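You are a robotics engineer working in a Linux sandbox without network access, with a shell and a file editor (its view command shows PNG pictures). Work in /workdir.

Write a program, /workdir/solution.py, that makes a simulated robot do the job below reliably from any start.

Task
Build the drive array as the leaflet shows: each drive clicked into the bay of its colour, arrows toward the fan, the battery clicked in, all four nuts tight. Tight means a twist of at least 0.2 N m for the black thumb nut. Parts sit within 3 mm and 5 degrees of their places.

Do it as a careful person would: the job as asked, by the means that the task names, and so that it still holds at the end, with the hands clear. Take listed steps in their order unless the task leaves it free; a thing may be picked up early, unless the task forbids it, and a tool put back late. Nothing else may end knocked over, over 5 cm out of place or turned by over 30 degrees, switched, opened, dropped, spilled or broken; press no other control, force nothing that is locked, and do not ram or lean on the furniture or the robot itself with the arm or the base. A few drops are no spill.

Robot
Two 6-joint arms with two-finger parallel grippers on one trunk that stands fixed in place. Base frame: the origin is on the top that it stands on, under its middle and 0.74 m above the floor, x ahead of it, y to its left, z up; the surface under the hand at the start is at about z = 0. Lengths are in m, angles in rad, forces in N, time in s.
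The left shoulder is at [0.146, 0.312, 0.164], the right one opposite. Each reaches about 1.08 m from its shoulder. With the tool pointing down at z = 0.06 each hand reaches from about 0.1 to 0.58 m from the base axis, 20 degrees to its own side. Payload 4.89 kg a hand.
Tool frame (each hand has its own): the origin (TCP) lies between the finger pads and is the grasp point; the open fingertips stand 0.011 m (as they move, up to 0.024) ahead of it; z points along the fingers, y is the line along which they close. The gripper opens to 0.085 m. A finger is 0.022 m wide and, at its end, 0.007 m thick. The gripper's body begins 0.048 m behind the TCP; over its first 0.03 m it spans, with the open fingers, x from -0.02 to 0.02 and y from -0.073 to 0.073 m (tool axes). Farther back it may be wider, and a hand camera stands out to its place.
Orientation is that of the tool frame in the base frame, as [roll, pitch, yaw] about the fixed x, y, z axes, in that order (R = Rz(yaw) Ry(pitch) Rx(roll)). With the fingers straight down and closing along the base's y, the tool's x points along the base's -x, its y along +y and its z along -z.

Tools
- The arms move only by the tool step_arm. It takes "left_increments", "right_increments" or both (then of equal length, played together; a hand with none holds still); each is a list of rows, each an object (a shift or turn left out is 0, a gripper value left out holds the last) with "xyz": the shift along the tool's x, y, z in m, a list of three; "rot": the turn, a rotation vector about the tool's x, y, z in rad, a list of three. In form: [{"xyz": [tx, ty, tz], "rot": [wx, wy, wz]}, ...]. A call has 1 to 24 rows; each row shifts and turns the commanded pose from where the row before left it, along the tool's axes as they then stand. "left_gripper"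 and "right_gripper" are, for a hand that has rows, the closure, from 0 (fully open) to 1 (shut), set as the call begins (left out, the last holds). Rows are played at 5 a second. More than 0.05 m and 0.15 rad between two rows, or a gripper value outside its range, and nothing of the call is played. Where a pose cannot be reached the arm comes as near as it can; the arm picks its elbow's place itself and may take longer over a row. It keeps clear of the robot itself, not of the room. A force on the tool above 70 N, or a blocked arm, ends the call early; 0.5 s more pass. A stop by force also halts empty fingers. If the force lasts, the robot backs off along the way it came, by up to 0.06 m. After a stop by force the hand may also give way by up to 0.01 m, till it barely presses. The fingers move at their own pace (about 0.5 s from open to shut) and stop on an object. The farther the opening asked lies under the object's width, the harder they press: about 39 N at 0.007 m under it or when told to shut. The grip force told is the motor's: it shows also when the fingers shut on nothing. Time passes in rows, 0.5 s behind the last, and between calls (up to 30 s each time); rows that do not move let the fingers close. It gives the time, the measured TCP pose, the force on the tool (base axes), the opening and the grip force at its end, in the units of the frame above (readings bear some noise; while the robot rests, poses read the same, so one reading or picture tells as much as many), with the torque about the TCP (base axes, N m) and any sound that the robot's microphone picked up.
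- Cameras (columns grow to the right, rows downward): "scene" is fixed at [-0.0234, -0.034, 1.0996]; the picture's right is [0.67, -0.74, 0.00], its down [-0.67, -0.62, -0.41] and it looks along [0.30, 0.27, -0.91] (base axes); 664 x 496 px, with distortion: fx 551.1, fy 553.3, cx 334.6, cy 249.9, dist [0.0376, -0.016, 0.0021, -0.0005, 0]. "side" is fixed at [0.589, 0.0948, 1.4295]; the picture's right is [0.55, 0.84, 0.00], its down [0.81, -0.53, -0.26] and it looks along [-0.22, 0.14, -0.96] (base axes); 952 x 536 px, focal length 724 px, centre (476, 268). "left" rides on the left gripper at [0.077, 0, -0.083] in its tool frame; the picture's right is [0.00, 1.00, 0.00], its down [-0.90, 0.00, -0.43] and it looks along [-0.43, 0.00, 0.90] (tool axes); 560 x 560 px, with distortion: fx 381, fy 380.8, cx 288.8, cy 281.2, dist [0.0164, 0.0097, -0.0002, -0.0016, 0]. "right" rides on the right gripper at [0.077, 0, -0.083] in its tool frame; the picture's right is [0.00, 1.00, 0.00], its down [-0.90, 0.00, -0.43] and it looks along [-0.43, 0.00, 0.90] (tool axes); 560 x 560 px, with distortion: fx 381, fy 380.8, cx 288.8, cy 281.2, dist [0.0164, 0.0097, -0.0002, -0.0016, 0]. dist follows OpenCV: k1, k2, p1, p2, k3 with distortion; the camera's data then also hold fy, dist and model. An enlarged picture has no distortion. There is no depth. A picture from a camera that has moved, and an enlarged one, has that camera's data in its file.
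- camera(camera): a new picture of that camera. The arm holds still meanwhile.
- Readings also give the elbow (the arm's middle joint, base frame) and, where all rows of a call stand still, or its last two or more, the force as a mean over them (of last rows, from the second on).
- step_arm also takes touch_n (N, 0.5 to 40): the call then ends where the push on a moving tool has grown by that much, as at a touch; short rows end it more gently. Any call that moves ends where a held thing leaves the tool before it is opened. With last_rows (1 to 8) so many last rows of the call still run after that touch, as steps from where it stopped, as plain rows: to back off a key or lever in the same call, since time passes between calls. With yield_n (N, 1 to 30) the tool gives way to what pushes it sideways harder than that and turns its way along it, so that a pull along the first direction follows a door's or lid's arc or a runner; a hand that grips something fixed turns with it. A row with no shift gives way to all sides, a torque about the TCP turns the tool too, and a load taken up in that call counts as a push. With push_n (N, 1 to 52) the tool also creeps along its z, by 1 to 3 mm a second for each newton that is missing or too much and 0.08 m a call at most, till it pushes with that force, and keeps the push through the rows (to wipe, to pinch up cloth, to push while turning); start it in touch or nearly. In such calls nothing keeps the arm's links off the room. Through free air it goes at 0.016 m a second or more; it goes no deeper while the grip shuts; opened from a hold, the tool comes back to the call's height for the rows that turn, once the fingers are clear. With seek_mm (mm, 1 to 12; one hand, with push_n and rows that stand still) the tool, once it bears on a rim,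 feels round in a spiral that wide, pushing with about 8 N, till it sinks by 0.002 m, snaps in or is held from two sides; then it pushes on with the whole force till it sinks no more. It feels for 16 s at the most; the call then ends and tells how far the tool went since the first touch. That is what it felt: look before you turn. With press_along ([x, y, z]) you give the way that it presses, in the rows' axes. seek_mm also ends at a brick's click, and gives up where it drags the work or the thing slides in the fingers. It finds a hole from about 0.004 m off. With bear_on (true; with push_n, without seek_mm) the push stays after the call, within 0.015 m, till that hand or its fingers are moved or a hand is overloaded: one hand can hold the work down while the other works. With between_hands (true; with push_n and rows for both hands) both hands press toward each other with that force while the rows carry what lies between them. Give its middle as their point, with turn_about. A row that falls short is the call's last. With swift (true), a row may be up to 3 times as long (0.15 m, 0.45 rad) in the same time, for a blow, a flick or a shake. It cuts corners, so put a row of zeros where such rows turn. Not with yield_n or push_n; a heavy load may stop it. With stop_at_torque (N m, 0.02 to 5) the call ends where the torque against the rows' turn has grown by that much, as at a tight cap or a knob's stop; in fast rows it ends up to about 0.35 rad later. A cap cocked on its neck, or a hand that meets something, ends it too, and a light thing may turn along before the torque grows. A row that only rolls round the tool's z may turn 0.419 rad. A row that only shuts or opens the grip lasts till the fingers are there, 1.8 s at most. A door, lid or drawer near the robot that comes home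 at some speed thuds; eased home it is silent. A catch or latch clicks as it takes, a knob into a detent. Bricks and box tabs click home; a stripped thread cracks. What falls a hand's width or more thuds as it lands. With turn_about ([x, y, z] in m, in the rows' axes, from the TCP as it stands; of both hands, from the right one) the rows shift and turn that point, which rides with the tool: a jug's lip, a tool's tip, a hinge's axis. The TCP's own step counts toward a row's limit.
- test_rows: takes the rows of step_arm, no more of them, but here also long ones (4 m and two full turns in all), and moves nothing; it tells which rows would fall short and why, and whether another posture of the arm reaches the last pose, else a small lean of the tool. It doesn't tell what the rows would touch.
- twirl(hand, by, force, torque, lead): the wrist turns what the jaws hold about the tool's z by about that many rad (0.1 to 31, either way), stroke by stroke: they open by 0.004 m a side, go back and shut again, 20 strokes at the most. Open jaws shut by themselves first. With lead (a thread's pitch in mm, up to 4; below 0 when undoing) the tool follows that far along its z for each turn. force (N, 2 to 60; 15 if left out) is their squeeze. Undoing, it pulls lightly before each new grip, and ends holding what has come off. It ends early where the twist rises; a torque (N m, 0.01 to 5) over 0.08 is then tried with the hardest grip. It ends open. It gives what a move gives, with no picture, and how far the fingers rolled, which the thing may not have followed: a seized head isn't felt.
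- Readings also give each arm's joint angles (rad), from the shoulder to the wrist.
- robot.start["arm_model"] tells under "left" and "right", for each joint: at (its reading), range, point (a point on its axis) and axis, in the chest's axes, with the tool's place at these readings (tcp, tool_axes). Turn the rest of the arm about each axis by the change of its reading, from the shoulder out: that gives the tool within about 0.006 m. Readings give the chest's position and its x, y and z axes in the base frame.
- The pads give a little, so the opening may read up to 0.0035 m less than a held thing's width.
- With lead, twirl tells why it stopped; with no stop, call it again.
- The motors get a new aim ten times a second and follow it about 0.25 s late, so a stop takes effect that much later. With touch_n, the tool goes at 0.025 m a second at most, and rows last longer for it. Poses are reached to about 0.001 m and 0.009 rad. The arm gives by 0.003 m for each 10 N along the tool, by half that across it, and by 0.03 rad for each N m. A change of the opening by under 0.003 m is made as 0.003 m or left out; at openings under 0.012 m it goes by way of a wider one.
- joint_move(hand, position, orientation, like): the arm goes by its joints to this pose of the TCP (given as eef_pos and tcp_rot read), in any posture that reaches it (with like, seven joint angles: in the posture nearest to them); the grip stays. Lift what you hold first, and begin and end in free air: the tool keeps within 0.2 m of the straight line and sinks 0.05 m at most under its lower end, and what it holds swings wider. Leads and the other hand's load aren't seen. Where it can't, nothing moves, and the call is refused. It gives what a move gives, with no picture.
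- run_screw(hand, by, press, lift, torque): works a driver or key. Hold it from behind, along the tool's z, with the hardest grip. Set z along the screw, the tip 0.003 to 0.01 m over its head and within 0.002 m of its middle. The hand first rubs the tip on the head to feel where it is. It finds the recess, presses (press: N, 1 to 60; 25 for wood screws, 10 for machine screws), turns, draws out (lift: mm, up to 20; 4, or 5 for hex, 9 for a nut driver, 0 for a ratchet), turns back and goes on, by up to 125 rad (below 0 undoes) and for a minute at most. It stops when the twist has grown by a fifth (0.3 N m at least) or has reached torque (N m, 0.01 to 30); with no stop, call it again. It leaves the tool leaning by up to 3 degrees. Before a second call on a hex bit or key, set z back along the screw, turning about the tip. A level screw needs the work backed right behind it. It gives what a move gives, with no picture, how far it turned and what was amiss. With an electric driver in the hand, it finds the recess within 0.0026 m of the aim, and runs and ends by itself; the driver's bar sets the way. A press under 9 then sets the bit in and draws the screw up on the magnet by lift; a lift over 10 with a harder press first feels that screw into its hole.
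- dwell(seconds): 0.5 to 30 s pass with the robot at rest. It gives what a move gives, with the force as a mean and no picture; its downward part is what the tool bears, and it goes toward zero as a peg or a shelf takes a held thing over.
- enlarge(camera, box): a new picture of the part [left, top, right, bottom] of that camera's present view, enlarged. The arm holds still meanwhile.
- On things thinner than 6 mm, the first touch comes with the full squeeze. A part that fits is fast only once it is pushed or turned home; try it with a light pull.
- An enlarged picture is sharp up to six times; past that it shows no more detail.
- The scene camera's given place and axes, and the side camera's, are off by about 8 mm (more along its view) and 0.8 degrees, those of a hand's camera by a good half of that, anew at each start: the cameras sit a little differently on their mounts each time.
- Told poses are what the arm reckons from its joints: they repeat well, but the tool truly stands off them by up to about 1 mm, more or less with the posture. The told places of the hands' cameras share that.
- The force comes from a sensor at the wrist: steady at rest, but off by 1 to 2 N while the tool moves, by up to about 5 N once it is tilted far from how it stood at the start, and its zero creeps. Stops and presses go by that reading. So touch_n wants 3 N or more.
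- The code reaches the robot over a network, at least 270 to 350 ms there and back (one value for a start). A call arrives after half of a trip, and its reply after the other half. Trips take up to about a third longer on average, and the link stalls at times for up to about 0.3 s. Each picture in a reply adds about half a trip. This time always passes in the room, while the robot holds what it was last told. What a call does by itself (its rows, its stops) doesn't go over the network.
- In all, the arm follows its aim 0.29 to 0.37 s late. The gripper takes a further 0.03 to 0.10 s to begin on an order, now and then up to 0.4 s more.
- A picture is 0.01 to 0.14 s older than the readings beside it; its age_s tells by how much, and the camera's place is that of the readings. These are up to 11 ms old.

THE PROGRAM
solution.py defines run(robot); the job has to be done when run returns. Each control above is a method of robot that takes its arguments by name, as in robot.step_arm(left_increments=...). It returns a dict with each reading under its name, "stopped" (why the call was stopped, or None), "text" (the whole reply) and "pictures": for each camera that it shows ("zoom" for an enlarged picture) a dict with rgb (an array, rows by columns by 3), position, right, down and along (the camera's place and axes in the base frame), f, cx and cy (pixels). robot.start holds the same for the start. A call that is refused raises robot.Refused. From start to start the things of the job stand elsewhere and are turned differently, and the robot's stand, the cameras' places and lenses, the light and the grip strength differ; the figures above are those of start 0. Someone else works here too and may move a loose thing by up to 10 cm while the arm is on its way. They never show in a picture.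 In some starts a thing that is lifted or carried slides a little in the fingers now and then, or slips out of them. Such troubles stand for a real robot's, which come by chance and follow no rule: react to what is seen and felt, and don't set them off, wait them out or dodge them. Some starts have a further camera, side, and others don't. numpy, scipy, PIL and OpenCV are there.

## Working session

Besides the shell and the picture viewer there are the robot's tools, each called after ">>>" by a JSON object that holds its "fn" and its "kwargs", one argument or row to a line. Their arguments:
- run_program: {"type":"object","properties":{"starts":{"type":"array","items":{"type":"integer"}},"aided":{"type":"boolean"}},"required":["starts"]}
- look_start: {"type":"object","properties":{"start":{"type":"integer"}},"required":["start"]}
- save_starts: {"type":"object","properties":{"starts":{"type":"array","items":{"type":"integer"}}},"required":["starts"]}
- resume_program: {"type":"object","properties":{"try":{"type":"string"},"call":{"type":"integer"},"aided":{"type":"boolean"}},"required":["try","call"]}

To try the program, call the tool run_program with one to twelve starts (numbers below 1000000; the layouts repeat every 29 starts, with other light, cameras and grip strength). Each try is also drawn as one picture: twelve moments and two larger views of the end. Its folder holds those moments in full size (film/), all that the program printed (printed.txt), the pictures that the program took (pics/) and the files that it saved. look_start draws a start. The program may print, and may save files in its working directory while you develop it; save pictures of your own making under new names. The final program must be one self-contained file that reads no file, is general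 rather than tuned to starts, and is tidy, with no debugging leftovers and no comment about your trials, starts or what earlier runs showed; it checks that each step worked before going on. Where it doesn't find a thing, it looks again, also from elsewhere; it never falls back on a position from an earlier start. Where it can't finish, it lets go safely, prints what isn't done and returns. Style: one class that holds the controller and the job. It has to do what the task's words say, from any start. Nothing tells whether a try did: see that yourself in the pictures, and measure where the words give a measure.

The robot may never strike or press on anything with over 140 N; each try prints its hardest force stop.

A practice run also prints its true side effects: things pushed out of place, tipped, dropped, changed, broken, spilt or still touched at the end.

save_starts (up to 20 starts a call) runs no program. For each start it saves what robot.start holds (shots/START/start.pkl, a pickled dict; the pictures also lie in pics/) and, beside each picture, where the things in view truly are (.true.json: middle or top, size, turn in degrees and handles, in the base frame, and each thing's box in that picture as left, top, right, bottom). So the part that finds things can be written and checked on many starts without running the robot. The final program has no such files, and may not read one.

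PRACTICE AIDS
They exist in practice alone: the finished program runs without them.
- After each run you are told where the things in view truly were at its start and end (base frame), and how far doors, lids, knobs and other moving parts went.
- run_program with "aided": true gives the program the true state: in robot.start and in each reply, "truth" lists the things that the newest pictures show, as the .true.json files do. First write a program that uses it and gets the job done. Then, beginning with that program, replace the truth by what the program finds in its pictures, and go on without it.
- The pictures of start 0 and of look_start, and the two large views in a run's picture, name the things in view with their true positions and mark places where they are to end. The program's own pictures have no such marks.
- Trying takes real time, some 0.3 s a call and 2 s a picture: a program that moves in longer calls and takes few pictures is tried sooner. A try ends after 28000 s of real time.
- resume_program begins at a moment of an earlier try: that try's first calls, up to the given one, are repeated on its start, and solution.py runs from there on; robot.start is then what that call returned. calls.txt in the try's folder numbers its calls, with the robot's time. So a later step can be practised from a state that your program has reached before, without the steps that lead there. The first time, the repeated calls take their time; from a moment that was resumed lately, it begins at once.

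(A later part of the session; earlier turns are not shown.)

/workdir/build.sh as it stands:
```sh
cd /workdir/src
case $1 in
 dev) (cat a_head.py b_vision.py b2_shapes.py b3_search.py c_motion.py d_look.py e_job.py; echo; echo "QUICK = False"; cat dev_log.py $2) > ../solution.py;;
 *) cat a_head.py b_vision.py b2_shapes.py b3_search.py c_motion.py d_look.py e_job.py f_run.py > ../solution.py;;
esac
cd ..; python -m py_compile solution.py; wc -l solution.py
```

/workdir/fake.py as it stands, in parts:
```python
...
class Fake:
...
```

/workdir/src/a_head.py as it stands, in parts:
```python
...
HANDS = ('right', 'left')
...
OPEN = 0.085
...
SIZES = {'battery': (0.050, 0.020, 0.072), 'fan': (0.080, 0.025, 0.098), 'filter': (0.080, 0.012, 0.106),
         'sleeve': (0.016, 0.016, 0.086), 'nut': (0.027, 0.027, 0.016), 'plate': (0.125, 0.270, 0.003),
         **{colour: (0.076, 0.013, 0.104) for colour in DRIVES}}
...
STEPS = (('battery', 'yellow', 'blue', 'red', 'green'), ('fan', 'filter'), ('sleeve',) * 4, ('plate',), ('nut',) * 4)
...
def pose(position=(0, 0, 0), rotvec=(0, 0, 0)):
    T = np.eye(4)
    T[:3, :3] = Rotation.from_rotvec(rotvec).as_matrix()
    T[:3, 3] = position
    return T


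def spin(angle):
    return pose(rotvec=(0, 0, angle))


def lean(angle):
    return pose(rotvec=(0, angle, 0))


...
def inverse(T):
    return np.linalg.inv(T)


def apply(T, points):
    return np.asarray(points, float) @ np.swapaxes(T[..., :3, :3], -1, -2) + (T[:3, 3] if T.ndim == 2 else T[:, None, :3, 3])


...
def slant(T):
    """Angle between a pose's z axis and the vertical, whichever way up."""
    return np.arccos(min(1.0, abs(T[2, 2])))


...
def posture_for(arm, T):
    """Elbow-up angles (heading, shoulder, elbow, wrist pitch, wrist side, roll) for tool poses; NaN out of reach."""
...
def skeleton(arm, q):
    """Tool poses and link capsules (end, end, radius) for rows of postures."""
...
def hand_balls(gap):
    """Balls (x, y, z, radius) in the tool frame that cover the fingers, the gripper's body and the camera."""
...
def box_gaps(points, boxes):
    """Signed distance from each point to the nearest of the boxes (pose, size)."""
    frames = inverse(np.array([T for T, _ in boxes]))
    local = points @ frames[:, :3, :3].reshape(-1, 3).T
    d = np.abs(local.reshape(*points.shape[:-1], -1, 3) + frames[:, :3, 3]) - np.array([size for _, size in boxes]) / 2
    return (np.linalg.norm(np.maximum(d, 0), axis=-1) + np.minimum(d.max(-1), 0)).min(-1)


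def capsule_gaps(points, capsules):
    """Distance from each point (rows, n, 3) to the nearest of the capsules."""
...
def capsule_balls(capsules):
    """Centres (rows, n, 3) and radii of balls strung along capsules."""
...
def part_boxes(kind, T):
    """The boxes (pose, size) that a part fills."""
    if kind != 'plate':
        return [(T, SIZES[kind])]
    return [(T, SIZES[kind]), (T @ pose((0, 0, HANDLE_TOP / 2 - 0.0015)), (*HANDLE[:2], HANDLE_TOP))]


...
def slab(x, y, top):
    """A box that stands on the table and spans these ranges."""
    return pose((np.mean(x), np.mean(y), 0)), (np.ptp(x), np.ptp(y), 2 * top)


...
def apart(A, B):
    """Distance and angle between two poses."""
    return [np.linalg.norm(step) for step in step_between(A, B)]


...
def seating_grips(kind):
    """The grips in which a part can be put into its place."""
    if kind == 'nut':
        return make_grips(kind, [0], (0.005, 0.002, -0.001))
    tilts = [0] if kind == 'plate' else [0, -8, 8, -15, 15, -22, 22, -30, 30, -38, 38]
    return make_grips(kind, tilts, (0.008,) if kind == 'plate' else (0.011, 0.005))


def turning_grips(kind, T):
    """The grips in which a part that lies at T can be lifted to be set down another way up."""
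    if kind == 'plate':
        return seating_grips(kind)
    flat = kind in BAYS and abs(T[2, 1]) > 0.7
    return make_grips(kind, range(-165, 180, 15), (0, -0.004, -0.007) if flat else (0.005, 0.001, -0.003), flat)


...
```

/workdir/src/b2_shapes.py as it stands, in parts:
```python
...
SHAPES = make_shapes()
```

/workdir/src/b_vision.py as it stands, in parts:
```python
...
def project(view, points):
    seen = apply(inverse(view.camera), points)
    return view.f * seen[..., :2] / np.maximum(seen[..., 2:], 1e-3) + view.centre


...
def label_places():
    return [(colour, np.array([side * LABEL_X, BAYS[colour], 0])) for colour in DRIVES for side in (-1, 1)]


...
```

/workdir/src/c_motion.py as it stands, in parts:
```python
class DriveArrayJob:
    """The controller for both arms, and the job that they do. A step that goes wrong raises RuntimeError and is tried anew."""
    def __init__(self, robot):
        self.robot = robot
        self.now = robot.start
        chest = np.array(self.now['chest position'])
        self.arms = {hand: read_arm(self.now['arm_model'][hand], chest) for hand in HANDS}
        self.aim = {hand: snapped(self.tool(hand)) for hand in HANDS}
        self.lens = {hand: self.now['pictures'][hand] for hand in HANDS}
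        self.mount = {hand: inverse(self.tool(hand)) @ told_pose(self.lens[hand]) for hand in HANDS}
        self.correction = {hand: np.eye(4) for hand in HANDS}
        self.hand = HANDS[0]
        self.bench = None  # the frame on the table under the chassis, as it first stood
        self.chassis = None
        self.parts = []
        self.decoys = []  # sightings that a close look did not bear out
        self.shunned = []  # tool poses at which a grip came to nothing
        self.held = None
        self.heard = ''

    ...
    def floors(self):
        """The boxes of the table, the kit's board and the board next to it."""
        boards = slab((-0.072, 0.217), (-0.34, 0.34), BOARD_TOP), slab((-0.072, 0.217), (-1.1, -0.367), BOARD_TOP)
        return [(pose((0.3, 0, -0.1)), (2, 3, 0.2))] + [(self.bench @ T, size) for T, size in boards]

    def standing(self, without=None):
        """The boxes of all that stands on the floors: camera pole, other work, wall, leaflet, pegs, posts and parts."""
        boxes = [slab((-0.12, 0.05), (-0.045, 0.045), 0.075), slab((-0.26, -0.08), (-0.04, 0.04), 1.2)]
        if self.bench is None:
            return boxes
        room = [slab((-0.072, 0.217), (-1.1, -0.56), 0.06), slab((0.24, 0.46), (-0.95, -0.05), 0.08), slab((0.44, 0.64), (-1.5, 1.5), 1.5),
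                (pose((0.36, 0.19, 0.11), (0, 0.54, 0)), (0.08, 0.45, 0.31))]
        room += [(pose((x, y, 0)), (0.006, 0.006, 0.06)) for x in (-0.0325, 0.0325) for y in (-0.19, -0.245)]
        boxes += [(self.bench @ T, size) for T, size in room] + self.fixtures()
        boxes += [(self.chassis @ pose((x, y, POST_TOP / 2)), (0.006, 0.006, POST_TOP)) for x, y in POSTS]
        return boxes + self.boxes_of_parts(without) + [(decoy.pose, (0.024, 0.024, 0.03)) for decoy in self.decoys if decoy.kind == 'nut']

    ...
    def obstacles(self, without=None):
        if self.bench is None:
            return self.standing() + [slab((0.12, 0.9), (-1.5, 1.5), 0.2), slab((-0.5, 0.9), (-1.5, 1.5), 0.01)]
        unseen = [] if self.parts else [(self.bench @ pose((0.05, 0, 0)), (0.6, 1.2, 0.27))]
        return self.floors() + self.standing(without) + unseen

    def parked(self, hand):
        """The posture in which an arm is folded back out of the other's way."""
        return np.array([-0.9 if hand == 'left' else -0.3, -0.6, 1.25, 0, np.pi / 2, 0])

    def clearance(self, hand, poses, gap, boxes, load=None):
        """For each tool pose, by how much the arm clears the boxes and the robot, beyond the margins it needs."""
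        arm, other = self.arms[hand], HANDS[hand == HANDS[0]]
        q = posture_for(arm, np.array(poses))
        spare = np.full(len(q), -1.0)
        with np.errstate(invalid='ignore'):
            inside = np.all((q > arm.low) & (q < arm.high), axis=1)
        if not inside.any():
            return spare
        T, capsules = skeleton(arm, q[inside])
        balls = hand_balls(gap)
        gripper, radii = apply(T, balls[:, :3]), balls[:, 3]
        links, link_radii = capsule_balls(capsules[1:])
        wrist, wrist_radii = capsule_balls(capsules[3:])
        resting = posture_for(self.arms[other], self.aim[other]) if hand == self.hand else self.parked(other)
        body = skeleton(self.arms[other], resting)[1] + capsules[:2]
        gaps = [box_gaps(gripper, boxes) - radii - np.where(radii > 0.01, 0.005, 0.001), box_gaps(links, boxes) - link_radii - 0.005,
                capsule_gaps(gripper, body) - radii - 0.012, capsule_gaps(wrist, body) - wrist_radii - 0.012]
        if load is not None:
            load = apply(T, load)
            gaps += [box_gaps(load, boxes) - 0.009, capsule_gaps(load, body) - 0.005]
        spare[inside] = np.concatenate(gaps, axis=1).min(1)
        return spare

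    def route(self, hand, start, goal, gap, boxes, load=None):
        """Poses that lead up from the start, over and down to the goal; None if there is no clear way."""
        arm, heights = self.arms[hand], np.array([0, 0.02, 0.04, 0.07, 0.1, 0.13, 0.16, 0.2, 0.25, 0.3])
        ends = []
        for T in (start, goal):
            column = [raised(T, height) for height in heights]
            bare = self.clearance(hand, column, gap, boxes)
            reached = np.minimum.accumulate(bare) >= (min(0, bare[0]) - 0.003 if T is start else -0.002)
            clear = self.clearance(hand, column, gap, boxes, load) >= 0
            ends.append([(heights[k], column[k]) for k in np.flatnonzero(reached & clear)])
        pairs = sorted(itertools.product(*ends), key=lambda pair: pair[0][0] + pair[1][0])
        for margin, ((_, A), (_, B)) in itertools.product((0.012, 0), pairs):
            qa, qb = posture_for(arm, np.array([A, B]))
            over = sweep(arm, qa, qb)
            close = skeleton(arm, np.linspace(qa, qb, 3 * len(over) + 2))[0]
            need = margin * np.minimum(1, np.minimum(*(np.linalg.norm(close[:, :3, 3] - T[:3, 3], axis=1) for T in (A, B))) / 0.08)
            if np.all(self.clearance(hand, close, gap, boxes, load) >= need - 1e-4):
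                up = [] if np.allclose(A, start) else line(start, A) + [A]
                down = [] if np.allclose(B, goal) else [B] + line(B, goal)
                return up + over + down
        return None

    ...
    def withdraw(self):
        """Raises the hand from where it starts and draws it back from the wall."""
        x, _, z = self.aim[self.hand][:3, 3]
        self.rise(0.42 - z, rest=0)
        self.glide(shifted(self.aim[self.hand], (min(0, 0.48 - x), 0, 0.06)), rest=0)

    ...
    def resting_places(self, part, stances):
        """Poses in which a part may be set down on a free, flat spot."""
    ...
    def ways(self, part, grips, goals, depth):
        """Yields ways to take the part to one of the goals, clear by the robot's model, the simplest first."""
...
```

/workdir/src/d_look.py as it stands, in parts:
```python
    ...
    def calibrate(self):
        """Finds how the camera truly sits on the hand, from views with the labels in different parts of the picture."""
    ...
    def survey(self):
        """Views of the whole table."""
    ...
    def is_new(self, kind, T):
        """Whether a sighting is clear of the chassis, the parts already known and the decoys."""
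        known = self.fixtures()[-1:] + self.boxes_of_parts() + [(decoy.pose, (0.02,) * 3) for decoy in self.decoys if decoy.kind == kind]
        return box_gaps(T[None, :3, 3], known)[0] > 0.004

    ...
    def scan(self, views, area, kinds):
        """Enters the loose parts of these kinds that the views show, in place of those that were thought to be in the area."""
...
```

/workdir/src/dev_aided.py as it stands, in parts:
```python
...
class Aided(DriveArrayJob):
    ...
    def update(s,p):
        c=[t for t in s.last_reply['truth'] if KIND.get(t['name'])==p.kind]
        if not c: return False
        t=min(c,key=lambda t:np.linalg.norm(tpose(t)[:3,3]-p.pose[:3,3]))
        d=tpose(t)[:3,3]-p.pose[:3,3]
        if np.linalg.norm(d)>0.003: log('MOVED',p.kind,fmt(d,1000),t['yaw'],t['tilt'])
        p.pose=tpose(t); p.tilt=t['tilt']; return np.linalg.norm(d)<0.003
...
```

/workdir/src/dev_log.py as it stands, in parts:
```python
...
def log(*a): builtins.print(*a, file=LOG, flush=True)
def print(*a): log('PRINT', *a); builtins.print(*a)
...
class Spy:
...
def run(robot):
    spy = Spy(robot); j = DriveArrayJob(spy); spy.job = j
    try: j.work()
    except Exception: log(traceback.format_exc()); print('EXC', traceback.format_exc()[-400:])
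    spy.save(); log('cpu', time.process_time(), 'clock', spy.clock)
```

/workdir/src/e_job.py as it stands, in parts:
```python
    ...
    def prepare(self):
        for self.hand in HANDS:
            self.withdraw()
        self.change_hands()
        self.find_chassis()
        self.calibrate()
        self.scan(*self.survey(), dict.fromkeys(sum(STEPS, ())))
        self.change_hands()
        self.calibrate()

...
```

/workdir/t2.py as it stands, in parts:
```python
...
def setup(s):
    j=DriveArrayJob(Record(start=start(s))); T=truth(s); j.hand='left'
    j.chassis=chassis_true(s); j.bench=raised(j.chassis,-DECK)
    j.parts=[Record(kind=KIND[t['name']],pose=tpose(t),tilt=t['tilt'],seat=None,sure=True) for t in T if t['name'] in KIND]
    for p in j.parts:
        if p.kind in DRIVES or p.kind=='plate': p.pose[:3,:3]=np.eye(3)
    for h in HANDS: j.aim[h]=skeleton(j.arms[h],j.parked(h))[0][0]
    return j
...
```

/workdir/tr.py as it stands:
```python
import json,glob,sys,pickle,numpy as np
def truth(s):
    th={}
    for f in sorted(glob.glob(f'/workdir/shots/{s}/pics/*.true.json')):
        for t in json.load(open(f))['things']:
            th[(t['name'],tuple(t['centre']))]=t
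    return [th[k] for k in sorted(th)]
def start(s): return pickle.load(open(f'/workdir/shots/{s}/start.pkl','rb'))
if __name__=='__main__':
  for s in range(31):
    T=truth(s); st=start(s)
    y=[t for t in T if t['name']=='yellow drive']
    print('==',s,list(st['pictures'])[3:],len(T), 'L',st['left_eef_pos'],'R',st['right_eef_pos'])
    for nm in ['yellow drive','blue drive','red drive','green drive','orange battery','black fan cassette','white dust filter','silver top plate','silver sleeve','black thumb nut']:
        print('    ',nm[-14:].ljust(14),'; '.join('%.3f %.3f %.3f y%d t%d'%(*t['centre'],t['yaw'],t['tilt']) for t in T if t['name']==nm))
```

```bash
cd /workdir && cat > t14.py <<'EOF'
from t2 import *
def why(self,hand,T,gap,boxes):
    arm,other=self.arms[hand],HANDS[hand==HANDS[0]]
    q=posture_for(arm,T[None])
    if not np.all((q>arm.low)&(q<arm.high)): return 'lim'+str(np.flatnonzero(~((q>arm.low)&(q<arm.high))[0]))+'%.2f'%q[0][np.flatnonzero(~((q>arm.low)&(q<arm.high))[0])[0]]
    T,capsules=skeleton(arm,q); balls=hand_balls(gap); gripper,radii=apply(T,balls[:,:3]),balls[:,3]
    links,lr=capsule_balls(capsules[1:]); wrist,wr=capsule_balls(capsules[3:])
    body=skeleton(self.arms[other],self.parked(other))[1]+capsules[:2]
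    gaps=[box_gaps(gripper,boxes)-radii-np.where(radii>.01,.005,.001),box_gaps(links,boxes)-lr-.005,capsule_gaps(gripper,body)-radii-.012,capsule_gaps(wrist,body)-wr-.012]
    m=[g.min() for g in gaps]; k=int(np.argmin(m))
    return ['gb','lb','gs','ws'][k]+'%d:%.0f'%(gaps[k].argmin(),m[k]*1000)
for s in map(int,sys.argv[1:]):
    j=setup(s)
    for k in ['battery','yellow','blue','red','green','fan','filter','sleeve','plate']:
        for p in [p for p in j.parts if p.kind==k]:
            p.seat=j.seats(k)[0][0]; p.pose=j.chassis@p.seat
    for p in [p for p in j.parts if p.kind=='nut']:
        seats,depth=j.seats('nut')
        w=next(j.ways(p,seating_grips('nut'),[j.chassis@g for g in seats],depth),None)
        if w is None:
            t0=time.time();goals=j.resting_places(p,[np.eye(4)])
            w=next(j.ways(p,turning_grips('nut',p.pose),goals,.015),None)
            g=seating_grips('nut')[0]; hand='right'
            print(s,p.pose[:3,3],'t',p.tilt,[why(j,hand,pose(p.pose[:3,3])@spin(a)@g.pose,g.gap,j.obstacles(p)) for a in np.arange(6)*np.pi/3],
              w and '%s %.0f/%.0f'%(w.hand,np.degrees(slant(w.path[0])),np.degrees(slant(w.path[-1]))),'%.0fs'%(time.time()-t0),flush=True)
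EOF
export OMP_NUM_THREADS=1; (python t14.py 2 3 4 7 8 9 11 12 13 > tmp/p1.txt 2>&1 & python t14.py 15 16 19 20 23 24 25 27 28 > tmp/p2.txt 2>&1; wait); cat tmp/p1.txt tmp/p2.txt
```

```text
2 [ 0.025 -0.171  0.008] t 0 ['ws4:-8', 'ws4:-8', 'ws5:-8', 'ws4:-8', 'lim[5]-3.04', 'ws4:-8'] left 15/15 2s
3 [ 0.149 -0.26   0.008] t 0 ['lim[2]2.89', 'lim[2]2.89', 'lim[2]2.89', 'lim[2]2.89', 'lim[2]2.89', 'lim[2]2.89'] right 15/15 1s
7 [ 0.143 -0.221  0.01 ] t 17 ['lim[2]2.84', 'lim[2]2.84', 'lim[2]2.84', 'lim[2]2.84', 'lim[2]2.84', 'lim[2]2.84'] right 15/15 1s
7 [ 0.161 -0.27   0.01 ] t 19 ['lim[2]2.89', 'lim[2]2.89', 'lim[2]2.89', 'lim[2]2.89', 'lim[2]2.89', 'lim[2]2.89'] right 15/15 1s
8 [ 0.049 -0.196  0.008] t 0 ['lim[2]2.83', 'lim[2]2.83', 'lim[2]2.83', 'lim[2]2.83', 'lim[2 5]2.83', 'lim[2]2.83'] right 15/15 2s
8 [ 0.28  -0.264  0.008] t 0 ['gb8:-6', 'gb8:-6', 'gb4:-6', 'lim[5]-3.04', 'gb8:-6', 'gb4:-6'] left 0/0 1s
9 [ 0.098 -0.223  0.008] t 0 ['lim[2]2.87', 'lim[2]2.87', 'lim[2]2.87', 'lim[2]2.87', 'lim[2]2.87', 'lim[2]2.87'] right 15/15 2s
9 [ 0.197 -0.242  0.017] t 0 ['gs0:-21', 'ws4:-21', 'ws4:-21', 'ws4:-21', 'ws4:-21', 'ws4:-21'] left 15/15 2s
11 [ 0.018 -0.197  0.008] t 0 ['lim[2]2.82', 'lim[2]2.82', 'lim[2]2.82', 'lim[2]2.82', 'lim[2 5]2.82', 'lim[2]2.82'] right 15/15 2s
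11 [ 0.071 -0.196  0.008] t 0 ['lim[2]2.83', 'lim[2]2.83', 'lim[2]2.83', 'lim[2]2.83', 'lim[2]2.83', 'lim[2]2.83'] right 15/15 1s
12 [ 0.053 -0.213  0.008] t 0 ['lim[2]2.86', 'lim[2]2.86', 'lim[2]2.86', 'lim[2]2.86', 'lim[2]2.86', 'lim[2]2.86'] right 15/15 2s
13 [ 0.037 -0.205  0.008] t 0 ['lim[2]2.84', 'lim[2]2.84', 'lim[2]2.84', 'lim[2]2.84', 'lim[2 5]2.84', 'lim[2]2.84'] right 15/15 1s
13 [ 0.145 -0.214  0.01 ] t 20 ['lim[2]2.83', 'lim[2]2.83', 'lim[2]2.83', 'lim[2]2.83', 'lim[2]2.83', 'lim[2]2.83'] right 15/15 1s
15 [ 0.104 -0.094  0.008] t 0 ['gb6:3', 'gb5:-12', 'gb9:-12', 'gb4:3', 'lim[5]3.11', 'gb19:-12'] left 15/15 3s
16 [ 0.035 -0.181  0.008] t 0 ['ws4:-16', 'ws4:-16', 'ws4:-16', 'ws5:-16', 'lim[5]-3.10', 'ws4:-16'] left 15/15 2s
16 [ 0.117 -0.171  0.008] t 0 ['ws4:-4', 'ws4:-4', 'ws4:-4', 'ws4:-4', 'ws4:-4', 'ws4:-4'] left 15/15 2s
16 [ 0.134 -0.048  0.008] t 0 ['gb2:-13', 'gb2:-13', 'gb16:-29', 'gb0:-29', 'lim[5]3.11', 'gb30:-29'] left 15/15 1s
16 [ 0.171 -0.208  0.017] t 0 ['ws4:-11', 'ws4:-11', 'ws4:-11', 'ws4:-11', 'ws4:-11', 'ws4:-11'] left 15/15 2s
19 [ 0.053 -0.235  0.008] t 0 ['lim[2]2.89', 'lim[2]2.89', 'lim[2]2.89', 'lim[2]2.89', 'lim[2]2.89', 'lim[2]2.89'] right 15/15 1s
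20 [ 0.311 -0.118  0.008] t 0 ['gb20:-6', 'gb6:-6', 'gb20:-6', 'gb4:-6', 'gb18:-6', 'gb4:-6'] left 0/0 1s
23 [ 0.124 -0.053  0.008] t 0 ['gb2:-3', 'gb2:-3', 'gb16:-19', 'gb0:-26', 'lim[5]3.13', 'gb30:-19'] left 15/15 1s
24 [ 0.165 -0.249  0.017] t 0 ['lim[2]2.85', 'lim[2]2.85', 'lim[2]2.85', 'lim[2]2.85', 'lim[2]2.85', 'lim[2]2.85'] right 15/15 1s
24 [ 0.425 -0.263  0.008] t 0 ['gb8:-6', 'gb16:-20', 'gb16:-20', 'lim[5]-3.08', 'gb30:-20', 'gb30:-20'] left 0/0 1s
25 [ 0.124 -0.194  0.008] t 0 ['ws4:-21', 'ws4:-21', 'ws4:-21', 'ws4:-21', 'ws4:-21', 'ws4:-21'] right 15/15 1s
27 [ 0.013 -0.258  0.008] t 0 ['lim[2]2.90', 'lim[2]2.90', 'lim[2]2.90', 'lim[2]2.90', 'lim[2 5]2.90', 'lim[2]2.90'] right 30/30 1s
28 [ 0.212 -0.26   0.01 ] t 19 ['lim[2]2.83', 'lim[2]2.83', 'lim[2]2.83', 'lim[2]2.83', 'lim[2]2.83', 'lim[2]2.83'] left 15/15 1s
```

```bash
cd /workdir
sed -i 's/QUICK = False/QUICK = False/' build.sh; bash build.sh dev
```

```text
1517 solution.py
```

>>> {"fn": "run_program", "kwargs": {
  "starts": [0,4,9]
}}

```text
start 0: the program ran to its end; ended at 8 s after 5 calls; force stops 0; side effects: none; picture: runs/009_start0/film.png
truly, at the start (base frame, m): black fan cassette middle [0.425, 0.045, 0.058], turned -90.0 degrees; white dust filter middle [0.425, -0.015, 0.062], turned -90.0 degrees; silver top plate middle [0.428, 0.24, 0.029], turned -90.0 degrees; silver sleeve middle [0.245, 0.05, 0.052], turned -90.0 degrees; silver sleeve middle [0.245, -0.005, 0.052], turned -90.0 degrees; silver sleeve middle [0.31, 0.05, 0.052], turned -90.0 degrees; silver sleeve middle [0.31, -0.005, 0.052], turned -90.0 degrees; red drive middle [0.29, 0.5, 0.061], turned -90.0 degrees; yellow drive middle [0.29, 0.42, 0.061], turned -90.0 degrees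; green drive middle [0.29, 0.54, 0.061], turned -90.0 degrees; blue drive middle [0.29, 0.46, 0.061], turned -90.0 degrees; orange battery middle [0.388, 0.476, 0.045], turned -105.0 degrees; black thumb nut middle [0.074, 0.229, 0.008], turned 36.0 degrees; black thumb nut middle [0.359, -0.11, 0.01], turned -76.0 degrees; black thumb nut middle [0.137, -0.002, 0.008], turned 38.0 degrees; black thumb nut middle [0.458, -0.124, 0.015], turned -165.0 degrees
truly, at the end (base frame, m): black fan cassette middle [0.425, 0.045, 0.058], turned -90.0 degrees; white dust filter middle [0.425, -0.015, 0.062], turned -90.0 degrees; silver top plate middle [0.428, 0.24, 0.029], turned -90.0 degrees; silver sleeve middle [0.245, 0.05, 0.052], turned -90.0 degrees; silver sleeve middle [0.245, -0.005, 0.052], turned -90.0 degrees; silver sleeve middle [0.31, 0.05, 0.052], turned -90.0 degrees; silver sleeve middle [0.31, -0.005, 0.052], turned -90.0 degrees; red drive middle [0.29, 0.5, 0.061], turned -90.0 degrees; yellow drive middle [0.29, 0.42, 0.061], turned -90.0 degrees; green drive middle [0.29, 0.54, 0.061], turned -90.0 degrees; blue drive middle [0.29, 0.46, 0.061], turned -90.0 degrees; orange battery middle [0.388, 0.476, 0.045], turned -105.0 degrees; black thumb nut middle [0.074, 0.229, 0.008], turned 36.0 degrees; black thumb nut middle [0.359, -0.11, 0.01], turned -76.0 degrees; black thumb nut middle [0.137, -0.002, 0.008], turned 38.0 degrees; black thumb nut middle [0.458, -0.124, 0.015], turned -165.0 degrees
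Stopped: the left arm finds no way to fold back. Not done: battery, yellow, blue, red, green, fan, filter, sleeve, sleeve, sleeve, sleeve, plate, nut, nut, nut, nut.

start 4: the program ran to its end; ended at 12 s after 7 calls; force stops 0; side effects: none; picture: runs/009_start4/film.png
truly, at the start (base frame, m): black fan cassette middle [0.392, -0.304, 0.031], turned 163.0 degrees; white dust filter middle [0.375, -0.165, 0.062], turned -90.0 degrees; silver top plate middle [0.378, 0.09, 0.029], turned -90.0 degrees; silver sleeve middle [0.195, -0.1, 0.052], turned -90.0 degrees; silver sleeve middle [0.195, -0.155, 0.052], turned -90.0 degrees; silver sleeve middle [0.26, -0.1, 0.052], turned -90.0 degrees; silver sleeve middle [0.26, -0.155, 0.052], turned -90.0 degrees; red drive middle [0.24, 0.35, 0.061], turned -90.0 degrees; yellow drive middle [0.24, 0.27, 0.061], turned -90.0 degrees; green drive middle [0.24, 0.39, 0.061], turned -90.0 degrees; blue drive middle [0.24, 0.31, 0.061], turned -90.0 degrees; orange battery middle [0.334, 0.269, 0.045], turned -39.0 degrees; black thumb nut middle [0.019, -0.165, 0.008], turned 151.0 degrees; black thumb nut middle [0.296, -0.206, 0.017], turned -80.0 degrees; black thumb nut middle [0.107, -0.166, 0.008], turned -79.0 degrees; black thumb nut middle [0.113, -0.04, 0.008], turned 57.0 degrees
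truly, at the end (base frame, m): black fan cassette middle [0.392, -0.304, 0.031], turned 163.0 degrees; white dust filter middle [0.375, -0.165, 0.062], turned -90.0 degrees; silver top plate middle [0.378, 0.09, 0.029], turned -90.0 degrees; silver sleeve middle [0.195, -0.1, 0.052], turned -90.0 degrees; silver sleeve middle [0.195, -0.155, 0.052], turned -90.0 degrees; silver sleeve middle [0.26, -0.1, 0.052], turned -90.0 degrees; silver sleeve middle [0.26, -0.155, 0.052], turned -90.0 degrees; red drive middle [0.24, 0.35, 0.061], turned -90.0 degrees; yellow drive middle [0.24, 0.27, 0.061], turned -90.0 degrees; green drive middle [0.24, 0.39, 0.061], turned -90.0 degrees; blue drive middle [0.24, 0.31, 0.061], turned -90.0 degrees; orange battery middle [0.334, 0.269, 0.045], turned -39.0 degrees; black thumb nut middle [0.019, -0.165, 0.008], turned 151.0 degrees; black thumb nut middle [0.296, -0.206, 0.017], turned -80.0 degrees; black thumb nut middle [0.107, -0.166, 0.008], turned -79.0 degrees; black thumb nut middle [0.113, -0.04, 0.008], turned 57.0 degrees
Stopped: the chassis is not to be seen. Not done: battery, yellow, blue, red, green, fan, filter, sleeve, sleeve, sleeve, sleeve, plate, nut, nut, nut, nut.

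start 9: the program ran to its end; ended at 12 s after 7 calls; force stops 0; side effects: none; picture: runs/009_start9/film.png
truly, at the start (base frame, m): black fan cassette middle [0.303, -0.1, 0.058], turned -7.0 degrees; white dust filter middle [0.375, -0.165, 0.062], turned -90.0 degrees; silver top plate middle [0.378, 0.09, 0.029], turned -90.0 degrees; silver sleeve middle [0.195, -0.1, 0.052], turned -90.0 degrees; silver sleeve middle [0.195, -0.155, 0.052], turned -90.0 degrees; silver sleeve middle [0.26, -0.1, 0.052], turned -90.0 degrees; silver sleeve middle [0.26, -0.155, 0.052], turned -90.0 degrees; red drive middle [0.24, 0.35, 0.061], turned -90.0 degrees; yellow drive middle [0.24, 0.27, 0.061], turned -90.0 degrees; green drive middle [0.24, 0.39, 0.061], turned -90.0 degrees; blue drive middle [0.24, 0.31, 0.061], turned -90.0 degrees; orange battery middle [0.396, 0.29, 0.045], turned 161.0 degrees; black thumb nut middle [0.098, -0.223, 0.008], turned -139.0 degrees; black thumb nut middle [0.274, -0.235, 0.017], turned 148.0 degrees; black thumb nut middle [0.374, -0.265, 0.013], turned -177.0 degrees; black thumb nut middle [0.197, -0.242, 0.017], turned 10.0 degrees
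truly, at the end (base frame, m): black fan cassette middle [0.303, -0.1, 0.058], turned -7.0 degrees; white dust filter middle [0.375, -0.165, 0.062], turned -90.0 degrees; silver top plate middle [0.378, 0.09, 0.029], turned -90.0 degrees; silver sleeve middle [0.195, -0.1, 0.052], turned -90.0 degrees; silver sleeve middle [0.195, -0.155, 0.052], turned -90.0 degrees; silver sleeve middle [0.26, -0.1, 0.052], turned -90.0 degrees; silver sleeve middle [0.26, -0.155, 0.052], turned -90.0 degrees; red drive middle [0.24, 0.35, 0.061], turned -90.0 degrees; yellow drive middle [0.24, 0.27, 0.061], turned -90.0 degrees; green drive middle [0.24, 0.39, 0.061], turned -90.0 degrees; blue drive middle [0.24, 0.31, 0.061], turned -90.0 degrees; orange battery middle [0.396, 0.29, 0.045], turned 161.0 degrees; black thumb nut middle [0.098, -0.223, 0.008], turned -139.0 degrees; black thumb nut middle [0.274, -0.235, 0.017], turned 148.0 degrees; black thumb nut middle [0.374, -0.265, 0.013], turned -177.0 degrees; black thumb nut middle [0.197, -0.242, 0.017], turned 10.0 degrees
Stopped: the chassis is not to be seen. Not done: battery, yellow, blue, red, green, fan, filter, sleeve, sleeve, sleeve, sleeve, plate, nut, nut, nut, nut.
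```

```bash
cd /workdir && cat runs/009_start0/log.txt runs/009_start4/log.txt; cat > t15.py <<'EOF'
from t2 import *
import fake
def why(self,hand,T,gap,boxes):
    arm,other=self.arms[hand],HANDS[hand==HANDS[0]]
    q=posture_for(arm,T[None])
    if not np.all((q>arm.low)&(q<arm.high)): return 'lim'+str(np.flatnonzero(~((q>arm.low)&(q<arm.high))[0]))+'%.2f'%q[0][np.flatnonzero(~((q>arm.low)&(q<arm.high))[0])[0]]
    T,capsules=skeleton(arm,q); balls=hand_balls(gap); gripper,radii=apply(T,balls[:,:3]),balls[:,3]
    links,lr=capsule_balls(capsules[1:]); wrist,wr=capsule_balls(capsules[3:])
    body=skeleton(self.arms[other],posture_for(self.arms[other],self.aim[other]))[1]+capsules[:2]
    gaps=[box_gaps(gripper,boxes)-radii-np.where(radii>.01,.005,.001),box_gaps(links,boxes)-lr-.005,capsule_gaps(gripper,body)-radii-.012,capsule_gaps(wrist,body)-wr-.012]
    m=[g.min() for g in gaps]; k=int(np.argmin(m))
    return ['gb','lb','gs','ws'][k]+'%d:%.0f'%(gaps[k].argmin(),m[k]*1000)
if __name__=='__main__':
 for s in range(29):
    j=DriveArrayJob(fake.Fake(s))
    for j.hand in HANDS: j.withdraw()
    print(s,[ (j.aim[h][:3,3],posture_for(j.arms[h],j.aim[h]),why(j,h,j.aim[h],OPEN,j.obstacles()),why(j,h,skeleton(j.arms[h],j.parked(h))[0][0],OPEN,j.obstacles())) for h in HANDS])
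EOF
python t15.py | sed 's/array//g' | head -12
```

```text
1 step R 2s [474.4 -2.4 419.1] [-0.0 0.1 -180.0] F [-0.2 0.1 -0.4] g85.0  
2 step R 3s [474.5 -2.4 479.4] [-0.0 0.1 -180.0] F [-0.4 0.6 -1.1] g85.0  
3 step L 5s [438.9 548.5 419.0] [-0.1 0.1 -179.9] F [0.0 -0.2 -0.5] g85.0  
4 step L 6s [439.3 548.9 479.4] [-0.1 0.1 -179.9] F [-0.3 0.2 -0.3] g85.0  
PRINT Stopped: the left arm finds no way to fold back. Not done: battery, yellow, blue, red, green, fan, filter, sleeve, sleeve, sleeve, sleeve, plate, nut, nut, nut, nut.
5 step L 8s [439.4 549.0 559.5] [-0.0 0.1 -179.9] F [-0.9 -0.3 0.4] g85.0  
cpu 0.446837469 clock 7.9
1 step R 1s [476.5 -295.2 419.9] [-0.1 0.1 180.0] F [0.5 -0.4 0.6] g85.3  
2 step R 3s [476.4 -295.1 479.6] [-0.1 0.1 180.0] F [0.1 -0.5 0.1] g85.3  
3 step L 4s [553.5 91.6 420.6] [0.1 0.1 -179.9] F [-0.2 0.2 0.3] g85.3  
4 step L 6s [480.2 90.9 480.3] [0.1 0.2 -179.9] F [-0.4 0.2 0.3] g85.3  
6 step L 10s [16.4 259.8 584.9] [0.2 0.1 128.4] F [-0.7 0.7 0.1] g85.3  
PRINT Stopped: the chassis is not to be seen. Not done: battery, yellow, blue, red, green, fan, filter, sleeve, sleeve, sleeve, sleeve, plate, nut, nut, nut, nut.
7 step R 12s [476.6 -296.1 560.1] [-0.1 0.0 180.0] F [-0.5 -0.0 0.9] g85.3  
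cpu 0.683641993 clock 11.8
0 [(([ 0.475, -0.002,  0.48 ]), ([0.559, 0.262, 0.923, 0.   , 1.571, 0.559]), 'lb2:23', 'lb0:-70'), (([0.439, 0.549, 0.48 ]), ([ 0.669, -0.209,  1.409,  0.   ,  1.571,  0.669]), 'lb0:-111', 'lb0:61')]
1 [(([ 0.48 , -0.339,  0.48 ]), ([-0.128, -0.144,  1.357,  0.   ,  1.571, -0.128]), 'lb0:-49', 'lb0:-70'), (([0.48 , 0.136, 0.48 ]), ([-0.327,  0.048,  1.176,  0.   ,  1.571, -0.327]), 'lb1:5', 'lb0:61')]
2 [(([ 0.48 , -0.312,  0.48 ]), ([-0.063, -0.13 ,  1.345, -0.   ,  1.571, -0.063]), 'lb0:-41', 'lb0:-70'), (([0.48 , 0.182, 0.48 ]), ([-0.234, -0.011,  1.236, -0.   ,  1.571, -0.234]), 'lb0:-4', 'lb0:61')]
3 [(([ 0.48 , -0.333,  0.48 ]), ([-0.113, -0.142,  1.355, -0.   ,  1.571, -0.113]), 'lb0:-47', 'lb0:-70'), (([0.48 , 0.172, 0.48 ]), ([-0.255,  0.   ,  1.224, -0.   ,  1.571, -0.255]), 'lb0:-2', 'lb0:61')]
4 [(([ 0.477, -0.295,  0.48 ]), ([-0.021, -0.126,  1.342,  0.   ,  1.571, -0.021]), 'lb0:-36', 'lb0:-70'), (([0.48 , 0.091, 0.48 ]), ([-0.411,  0.114,  1.103, -0.   ,  1.571, -0.411]), 'lb1:13', 'lb0:61')]
5 [(([0.387, 0.031, 0.48 ]), ([0.701, 0.176, 1.03 , 0.   , 1.571, 0.701]), 'lb1:42', 'lb0:-70'), (([0.467, 0.588, 0.48 ]), ([ 0.701, -0.114,  1.331, -0.   ,  1.571,  0.701]), 'lb0:-114', 'lb0:61')]
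6 [(([ 0.48 , -0.331,  0.48 ]), ([-0.109, -0.14 ,  1.353, -0.   ,  1.571, -0.109]), 'lb0:-46', 'lb0:-70'), (([0.48 , 0.161, 0.48 ]), ([-0.277,  0.015,  1.209, -0.   ,  1.571, -0.277]), 'lb1:1', 'lb0:61')]
7 [(([ 0.479, -0.292,  0.48 ]), ([-0.014, -0.119,  1.335,  0.   ,  1.571, -0.014]), 'lb0:-35', 'lb0:-70'), (([0.48 , 0.093, 0.48 ]), ([-0.407,  0.112,  1.106,  0.   ,  1.571, -0.407]), 'lb1:13', 'lb0:61')]
8 [(([ 0.474, -0.299,  0.48 ]), ([-0.032, -0.136,  1.35 ,  0.   ,  1.571, -0.032]), 'lb0:-37', 'lb0:-70'), (([0.48 , 0.208, 0.48 ]), ([-0.179, -0.042,  1.265,  0.   ,  1.571, -0.179]), 'lb0:-11', 'lb0:61')]
9 [(([ 0.48 , -0.401,  0.48 ]), ([-0.279, -0.16 ,  1.37 ,  0.   ,  1.571, -0.279]), 'lb0:-67', 'lb0:-70'), (([0.48 , 0.096, 0.48 ]), ([-0.401,  0.107,  1.111, -0.   ,  1.571, -0.401]), 'lb1:12', 'lb0:61')]
10 [(([ 0.48 , -0.042,  0.48 ]), ([ 0.493,  0.197,  1.005, -0.   ,  1.571,  0.493]), 'lb1:20', 'lb0:-70'), (([0.401, 0.526, 0.48 ]), ([ 0.686, -0.311,  1.48 ,  0.   ,  1.571,  0.686]), 'lb0:-112', 'lb0:61')]
11 [(([ 0.48, -0.28,  0.48]), ([ 0.014, -0.108,  1.326, -0.   ,  1.571,  0.014]), 'lb0:-31', 'lb0:-70'), (([0.48 , 0.125, 0.48 ]), ([-0.348,  0.064,  1.159,  0.   ,  1.571, -0.348]), 'lb1:7', 'lb0:61')]
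```

```bash
cd /workdir && python - <<'EOF'
import re
p='src/c_motion.py'; s=open(p).read()
s=s.replace("""        if self.bench is None:
            return self.standing() + [slab((0.12, 0.9), (-1.5, 1.5), 0.2), slab((-0.5, 0.9), (-1.5, 1.5), 0.01)]
        unseen = [] if self.parts else [(self.bench @ pose((0.05, 0, 0)), (0.6, 1.2, 0.27))]
        return self.floors() + self.standing(without) + unseen
""","""        return self.standing(without) + (self.floors() if self.bench is not None else [])
""")
s=s.replace("""                capsule_gaps(gripper, body) - radii - 0.012, capsule_gaps(wrist, body) - wrist_radii - 0.012]
""","""                capsule_gaps(gripper, body) - radii - 0.012, capsule_gaps(wrist, body) - wrist_radii - 0.012,
                gripper[..., 2] - radii - self.unseen]
""")
s=s.replace("""        self.chassis = None
""","""        self.chassis = None
        self.unseen = 0.2  # below this height there may be things that have not been looked at
""")
s=s.replace("""            clear = self.clearance(hand, column, gap, boxes, load) >= 0
            ends.append([(heights[k], column[k]) for k in np.flatnonzero(reached & clear)])
""","""            loaded = self.clearance(hand, column, gap, boxes, load)
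            if T is start:
                hemmed = np.clip(loaded[reached].max(), -0.02, 0)
            ends.append([(heights[k], column[k]) for k in np.flatnonzero(reached & (loaded >= (hemmed if T is start else 0)))])
""")
s=s.replace("""            need = margin * np.minimum(1, np.minimum(*(np.linalg.norm(close[:, :3, 3] - T[:3, 3], axis=1) for T in (A, B))) / 0.08)
            if np.all(self.clearance(hand, close, gap, boxes, load) >= need - 1e-4):
""","""            gone, left = (np.minimum(1, np.linalg.norm(close[:, :3, 3] - T[:3, 3], axis=1) / 0.08) for T in (A, B))
            if np.all(self.clearance(hand, close, gap, boxes, load) >= margin * np.minimum(gone, left) + hemmed * (1 - gone) - 1e-4):
""")
open(p,'w').write(s)
p='src/e_job.py'; s=open(p).read()
s=s.replace("""        self.calibrate()
        self.scan(*self.survey(), dict.fromkeys(sum(STEPS, ())))
""","""        self.unseen = 0.135
        self.calibrate()
        self.scan(*self.survey(), dict.fromkeys(sum(STEPS, ())))
        self.unseen = -1
""")
open(p,'w').write(s)
EOF
cat > fake.py <<'EOF'
# kinematic stand-in for the robot with perception stubbed, for catching plain errors offline
import numpy as np, sys, os, time
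from scipy.spatial.transform import Rotation as Rot
from tr import start,truth
KIND={'yellow drive':'yellow','blue drive':'blue','red drive':'red','green drive':'green','orange battery':'battery','black fan cassette':'fan','white dust filter':'filter','silver top plate':'plate','silver sleeve':'sleeve','black thumb nut':'nut'}
class Fake:
    class Refused(Exception): pass
    def __init__(s,n,S=None):
        s.start=dict(start(n)); s.now=dict(s.start); s.t=0; s.S=S; s.held=None; s.pics=0; s.calls=0; s.things=[]
        if S is None: return
        for t in truth(n):
            if t['name'] in KIND:
                k=KIND[t['name']]; c=np.array(t['centre'])
                if k=='plate': c[2]-=0.0185
                T=S.pose(c)@S.spin(np.radians(t['yaw'])+np.pi/2)
                if k in S.DRIVES or k=='plate': T[:3,:3]=np.eye(3)
                if k=='nut': T=T@S.lean(np.radians(t['tilt']))
                if k=='fan' and t['tilt']>45: T=T@S.pose(rotvec=(np.radians(t['tilt']),0,0))
                s.things.append(S.Record(kind=k,pose=T))
        g=[t for t in truth(n) if t['name']=='white dust filter'][0]['centre']
        s.chassis=S.pose((np.round((g[0]-.1475-.0275)/.05)*.05+.0275,g[1]+.255,S.DECK))
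    def tool(s,h): return s.S.pose(s.now[h+'_eef_pos'],Rot.from_euler('xyz',s.now[h+'_tcp_rot']).as_rotvec())
    def step_arm(s,**k):
        h='left' if 'left_increments' in k else 'right'; s.now=dict(s.now); s.calls+=1
        p=np.array(s.now[h+'_eef_pos']); R=Rot.from_euler('xyz',s.now[h+'_tcp_rot']); rows=k[h+'_increments']; assert 1<=len(rows)<=24
        if h+'_gripper' in k:
            gap=.085*(1-k[h+'_gripper'])
            if gap<.001 and not s.held and s.S:
                T=s.tool(h); tip=s.S.apply(T,(0,0,.015))
                th=min(s.things,key=lambda t:s.S.box_gaps(tip[None],s.S.part_boxes(t.kind,t.pose))[0])
                if s.S.box_gaps(tip[None],s.S.part_boxes(th.kind,th.pose))[0]<.008:
                    s.held=th; th.rel=s.S.inverse(T)@th.pose; gap=.016 if th.kind=='plate' else min(np.abs(th.rel[1,:3])@s.S.SIZES[th.kind],.026 if th.kind=='nut' else .016 if th.kind=='sleeve' else 1)
            elif s.held: s.held=None
            s.now[h+'_finger_gap']=gap
        for r in rows:
            x=np.array(r.get('xyz',[0,0,0.])); w=np.array(r.get('rot',[0,0,0.])); assert np.linalg.norm(x)<=.05 and np.linalg.norm(w)<=.15,r
            p=p+R.apply(x); R=R*Rot.from_rotvec(w)
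        text=''
        if s.held and 'touch_n' in k and k['touch_n']!=4:
            p[2]+={30:.011,15:.002,3.5:.008}[k['touch_n']]; text='as much as was asked\nheard a snap'
        s.t+=len(rows)*.2+.9; s.now.update({h+'_eef_pos':p.tolist(),h+'_tcp_rot':R.as_euler('xyz').tolist(),'clock':s.t,'text':text,'stopped':None})
        if s.held: s.held.pose=s.tool(h)@s.held.rel
        return s.now
    def twirl(s,**k):
        if s.held: s.held.pose[2,3]=.142; s.held=None
        s.now=dict(s.now,text='rose to the torque' if k['by']>6 else ''); s.t+=30; return s.now
    def test_rows(s,**k): return {'text':''}
    def enlarge(s,camera,box): s.pics+=1; s.t+=1; return {}
def patch(S,w):
    def photo(self,points=None):
        self.robot.enlarge(camera=self.hand,box=None); T=self.tool()
        return S.Record(tool=T,camera=T@self.mount[self.hand],f=381,centre=np.array([280,280]))
    S.DriveArrayJob.photo=photo
    sees=lambda v,P:np.all(np.abs(S.project(v,P)-280)<275)
    S.find_labels=lambda v:(w.chassis,{}) if sees(v,S.apply(w.chassis,[p for _,p in S.label_places()])) else None
    S.fit_mount=lambda vs:(S.log('CALVIEWS',len(vs)),(np.eye(4),w.chassis,0) if len(vs)>2 else None)[1]
    def sightings(self,views,area,kind,wanted,solids):
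        out=[]
        for t in w.things:
            if t.kind==kind and self.is_new(kind,t.pose):
                n=sum(sees(v,t.pose[:3,3]) for v in views)
                if n<2: S.log('FEWVIEWS',kind,n,t.pose[:3,3])
                if n: out.append((.8,t.pose.copy() if kind!='nut' else S.pose(t.pose[:3,3])))
        return out
    S.DriveArrayJob.sightings=sightings
    def best_fit(views,form,starts,*a):
        k=next(k for k in S.SHAPES if S.SHAPES[k] is form)
        if k in('chassis','post'): return .9,starts[len(starts)//2]
        t=min((t for t in w.things if t.kind==k),key=lambda t:S.apart(t.pose,starts[0])[0])
        if S.apart(t.pose,starts[0])[0]>.02: return .1,starts[0]
        T=t.pose.copy()
        if k in S.ROUND: T=min((T@S.spin(a) for a in np.arange(360)*np.pi/180),key=lambda T:S.apart(T,starts[0])[1])
        return .9,T
    S.best_fit=best_fit; S.right_way=lambda v,k,T,s:T
    S.fit_nut=lambda views,g,solids:(S.log('NUTVIEWS',len(views)),best_fit(views,S.SHAPES['nut'],[g]))[1]
if __name__=='__main__':
    n=int(sys.argv[1]); os.makedirs(f'/workdir/tmp/f{n}',exist_ok=True); os.chdir(f'/workdir/tmp/f{n}')
    import solution as S
    w=Fake(n,S); patch(S,w); S.builtins=type('B',(),{'print':staticmethod(lambda *a,**k:print(*a,**k) if 'file' in k else print(n,*a))})
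    S.Spy.save=lambda s:0
    S.run(w); print(n,'clock %.0f calls %d pics %d cpu %.0f'%(w.t,w.calls,w.pics,time.process_time()))
EOF
cat > fk.sh <<'EOF'
cd /workdir; export OMP_NUM_THREADS=1
echo "$@" | tr ' ' '\n' | xargs -P2 -I{} sh -c 'python fake.py {} 2>&1 | tail -12; grep -hE "FEWVIEWS|CALVIEWS|NUTVIEWS|== turn_up" tmp/f{}/log.txt | cut -c1-45 | tr "\n" ";"; echo'
EOF
bash build.sh dev; bash fk.sh 0 4
```

```text
1520 solution.py
0 The drive array is built.
0 clock 1068 calls 291 pics 115 cpu 35
CALVIEWS 7;CALVIEWS 7;NUTVIEWS 3;NUTVIEWS 3;NUTVIEWS 3;===== turn_up nut [359.0 -110.0 10.0] y-0.9 t;NUTVIEWS 3;NUTVIEWS 3;===== turn_up nut [458.0 -124.0 15.0] y24.4 t;NUTVIEWS 3;===== turn_up nut [147.3 -40.2 13.5] y146.8 t;NUTVIEWS 3;
4 The drive array is built.
4 clock 1052 calls 284 pics 114 cpu 39
CALVIEWS 7;CALVIEWS 7;===== turn_up fan [392.0 -304.0 31.0] y-107.0;NUTVIEWS 4;NUTVIEWS 3;NUTVIEWS 3;===== turn_up nut [113.0 -40.0 8.0] y0.0 t0.0;NUTVIEWS 3;NUTVIEWS 3;
```

```bash
cd /workdir && bash fk.sh 1 2 3 5 6 7 8 9 10 11 12 13 14 15 16 17 2>&1 | sed 's/NUTVIEWS /n/g; s/CALVIEWS /c/g; s/===== //g'
```

```text
1 The drive array is built.
1 clock 939 calls 250 pics 100 cpu 42
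c7;c7;n3;n3;n3;n3;
2 The drive array is built.
2 clock 1053 calls 287 pics 120 cpu 46
c7;c7;n3;turn_up nut [25.0 -171.0 8.0] y-0.0 t0.;n3;n3;n3;n3;turn_up nut [382.0 -270.0 10.0] y-0.4 t;n3;
3 The drive array is built.
3 clock 1051 calls 287 pics 121 cpu 46
c7;c7;n4;turn_up nut [149.0 -260.0 8.0] y-0.0 t0;n3;n3;n3;turn_up nut [317.0 -259.0 10.0] y1.7 t2;n3;n3;
5 The drive array is built.
5 clock 991 calls 264 pics 105 cpu 43
c7;c7;n3;n3;n3;n3;turn_up nut [337.0 -117.0 10.0] y0.2 t1;n3;
6 The drive array is built.
6 clock 940 calls 251 pics 100 cpu 40
c7;c7;n3;n3;n3;n3;
7 The drive array is built.
7 clock 1016 calls 277 pics 110 cpu 43
c7;c7;n3;n3;turn_up nut [143.0 -221.0 10.0] y-1.0 t;n3;n3;turn_up nut [161.0 -270.0 10.0] y0.3 t1;n3;n3;
8 The drive array is built.
8 clock 1014 calls 273 pics 115 cpu 45
c7;c7;n3;turn_up nut [49.0 -196.0 8.0] y0.0 t0.0;n3;n3;n3;n3;
9 The drive array is built.
9 clock 1095 calls 300 pics 125 cpu 53
c7;c7;n3;turn_up nut [98.0 -223.0 8.0] y-0.0 t0.;n3;n3;turn_up nut [197.0 -242.0 17.0] y0.0 t0;n3;n3;n3;turn_up nut [374.0 -265.0 13.0] y3.0 t9;n3;
10 The drive array is built.
10 clock 991 calls 264 pics 105 cpu 47
c7;c7;n3;n3;n3;n3;turn_up nut [294.0 -112.0 10.0] y1.2 t1;n3;
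11 The drive array is built.
11 clock 1095 calls 299 pics 125 cpu 53
c7;c7;n3;turn_up nut [18.0 -197.0 8.0] y-0.0 t0.;n3;n3;turn_up nut [71.0 -196.0 8.0] y0.0 t0.0;n3;n3;n3;turn_up nut [366.0 -270.0 12.0] y-3.6 t;n3;
12 The drive array is built.
12 clock 1056 calls 286 pics 120 cpu 50
c7;c7;n3;turn_up nut [53.0 -213.0 8.0] y-0.0 t0.;n3;n3;n3;turn_up nut [324.0 -270.0 10.0] y1.0 t2;n3;n3;
13 The drive array is built.
13 clock 1099 calls 299 pics 125 cpu 54
c7;c7;n3;turn_up nut [37.0 -205.0 8.0] y0.0 t0.0;n3;n3;turn_up nut [145.0 -214.0 10.0] y-1.4 t;n3;n3;n3;turn_up nut [353.0 -268.0 10.0] y0.2 t1;n3;
14 The drive array is built.
14 clock 977 calls 264 pics 105 cpu 47
c7;c7;n3;n3;n3;n3;turn_up nut [448.0 -160.0 12.0] y-1.7 t;n3;
15 The drive array is built.
15 clock 1033 calls 280 pics 110 cpu 51
c7;c7;n3;n3;turn_up nut [130.0 -92.0 15.0] y-139.6 ;n3;turn_up nut [97.9 -99.9 13.5] y-137.1 t;n3;n3;n3;
16 The drive array is built.
16 clock 1132 calls 314 pics 130 cpu 57
c7;c7;n3;turn_up nut [35.0 -181.0 8.0] y0.0 t0.0;n3;n3;turn_up nut [117.0 -171.0 8.0] y-0.0 t0;n3;n3;turn_up nut [134.0 -48.0 8.0] y-0.0 t0.;n3;n3;turn_up nut [171.0 -208.0 17.0] y-0.0 t;n3;
17 The drive array is built.
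17 clock 961 calls 262 pics 105 cpu 43
c7;c7;n3;n3;n3;n3;turn_up nut [392.0 -219.0 10.0] y-0.4 t;n3;
```

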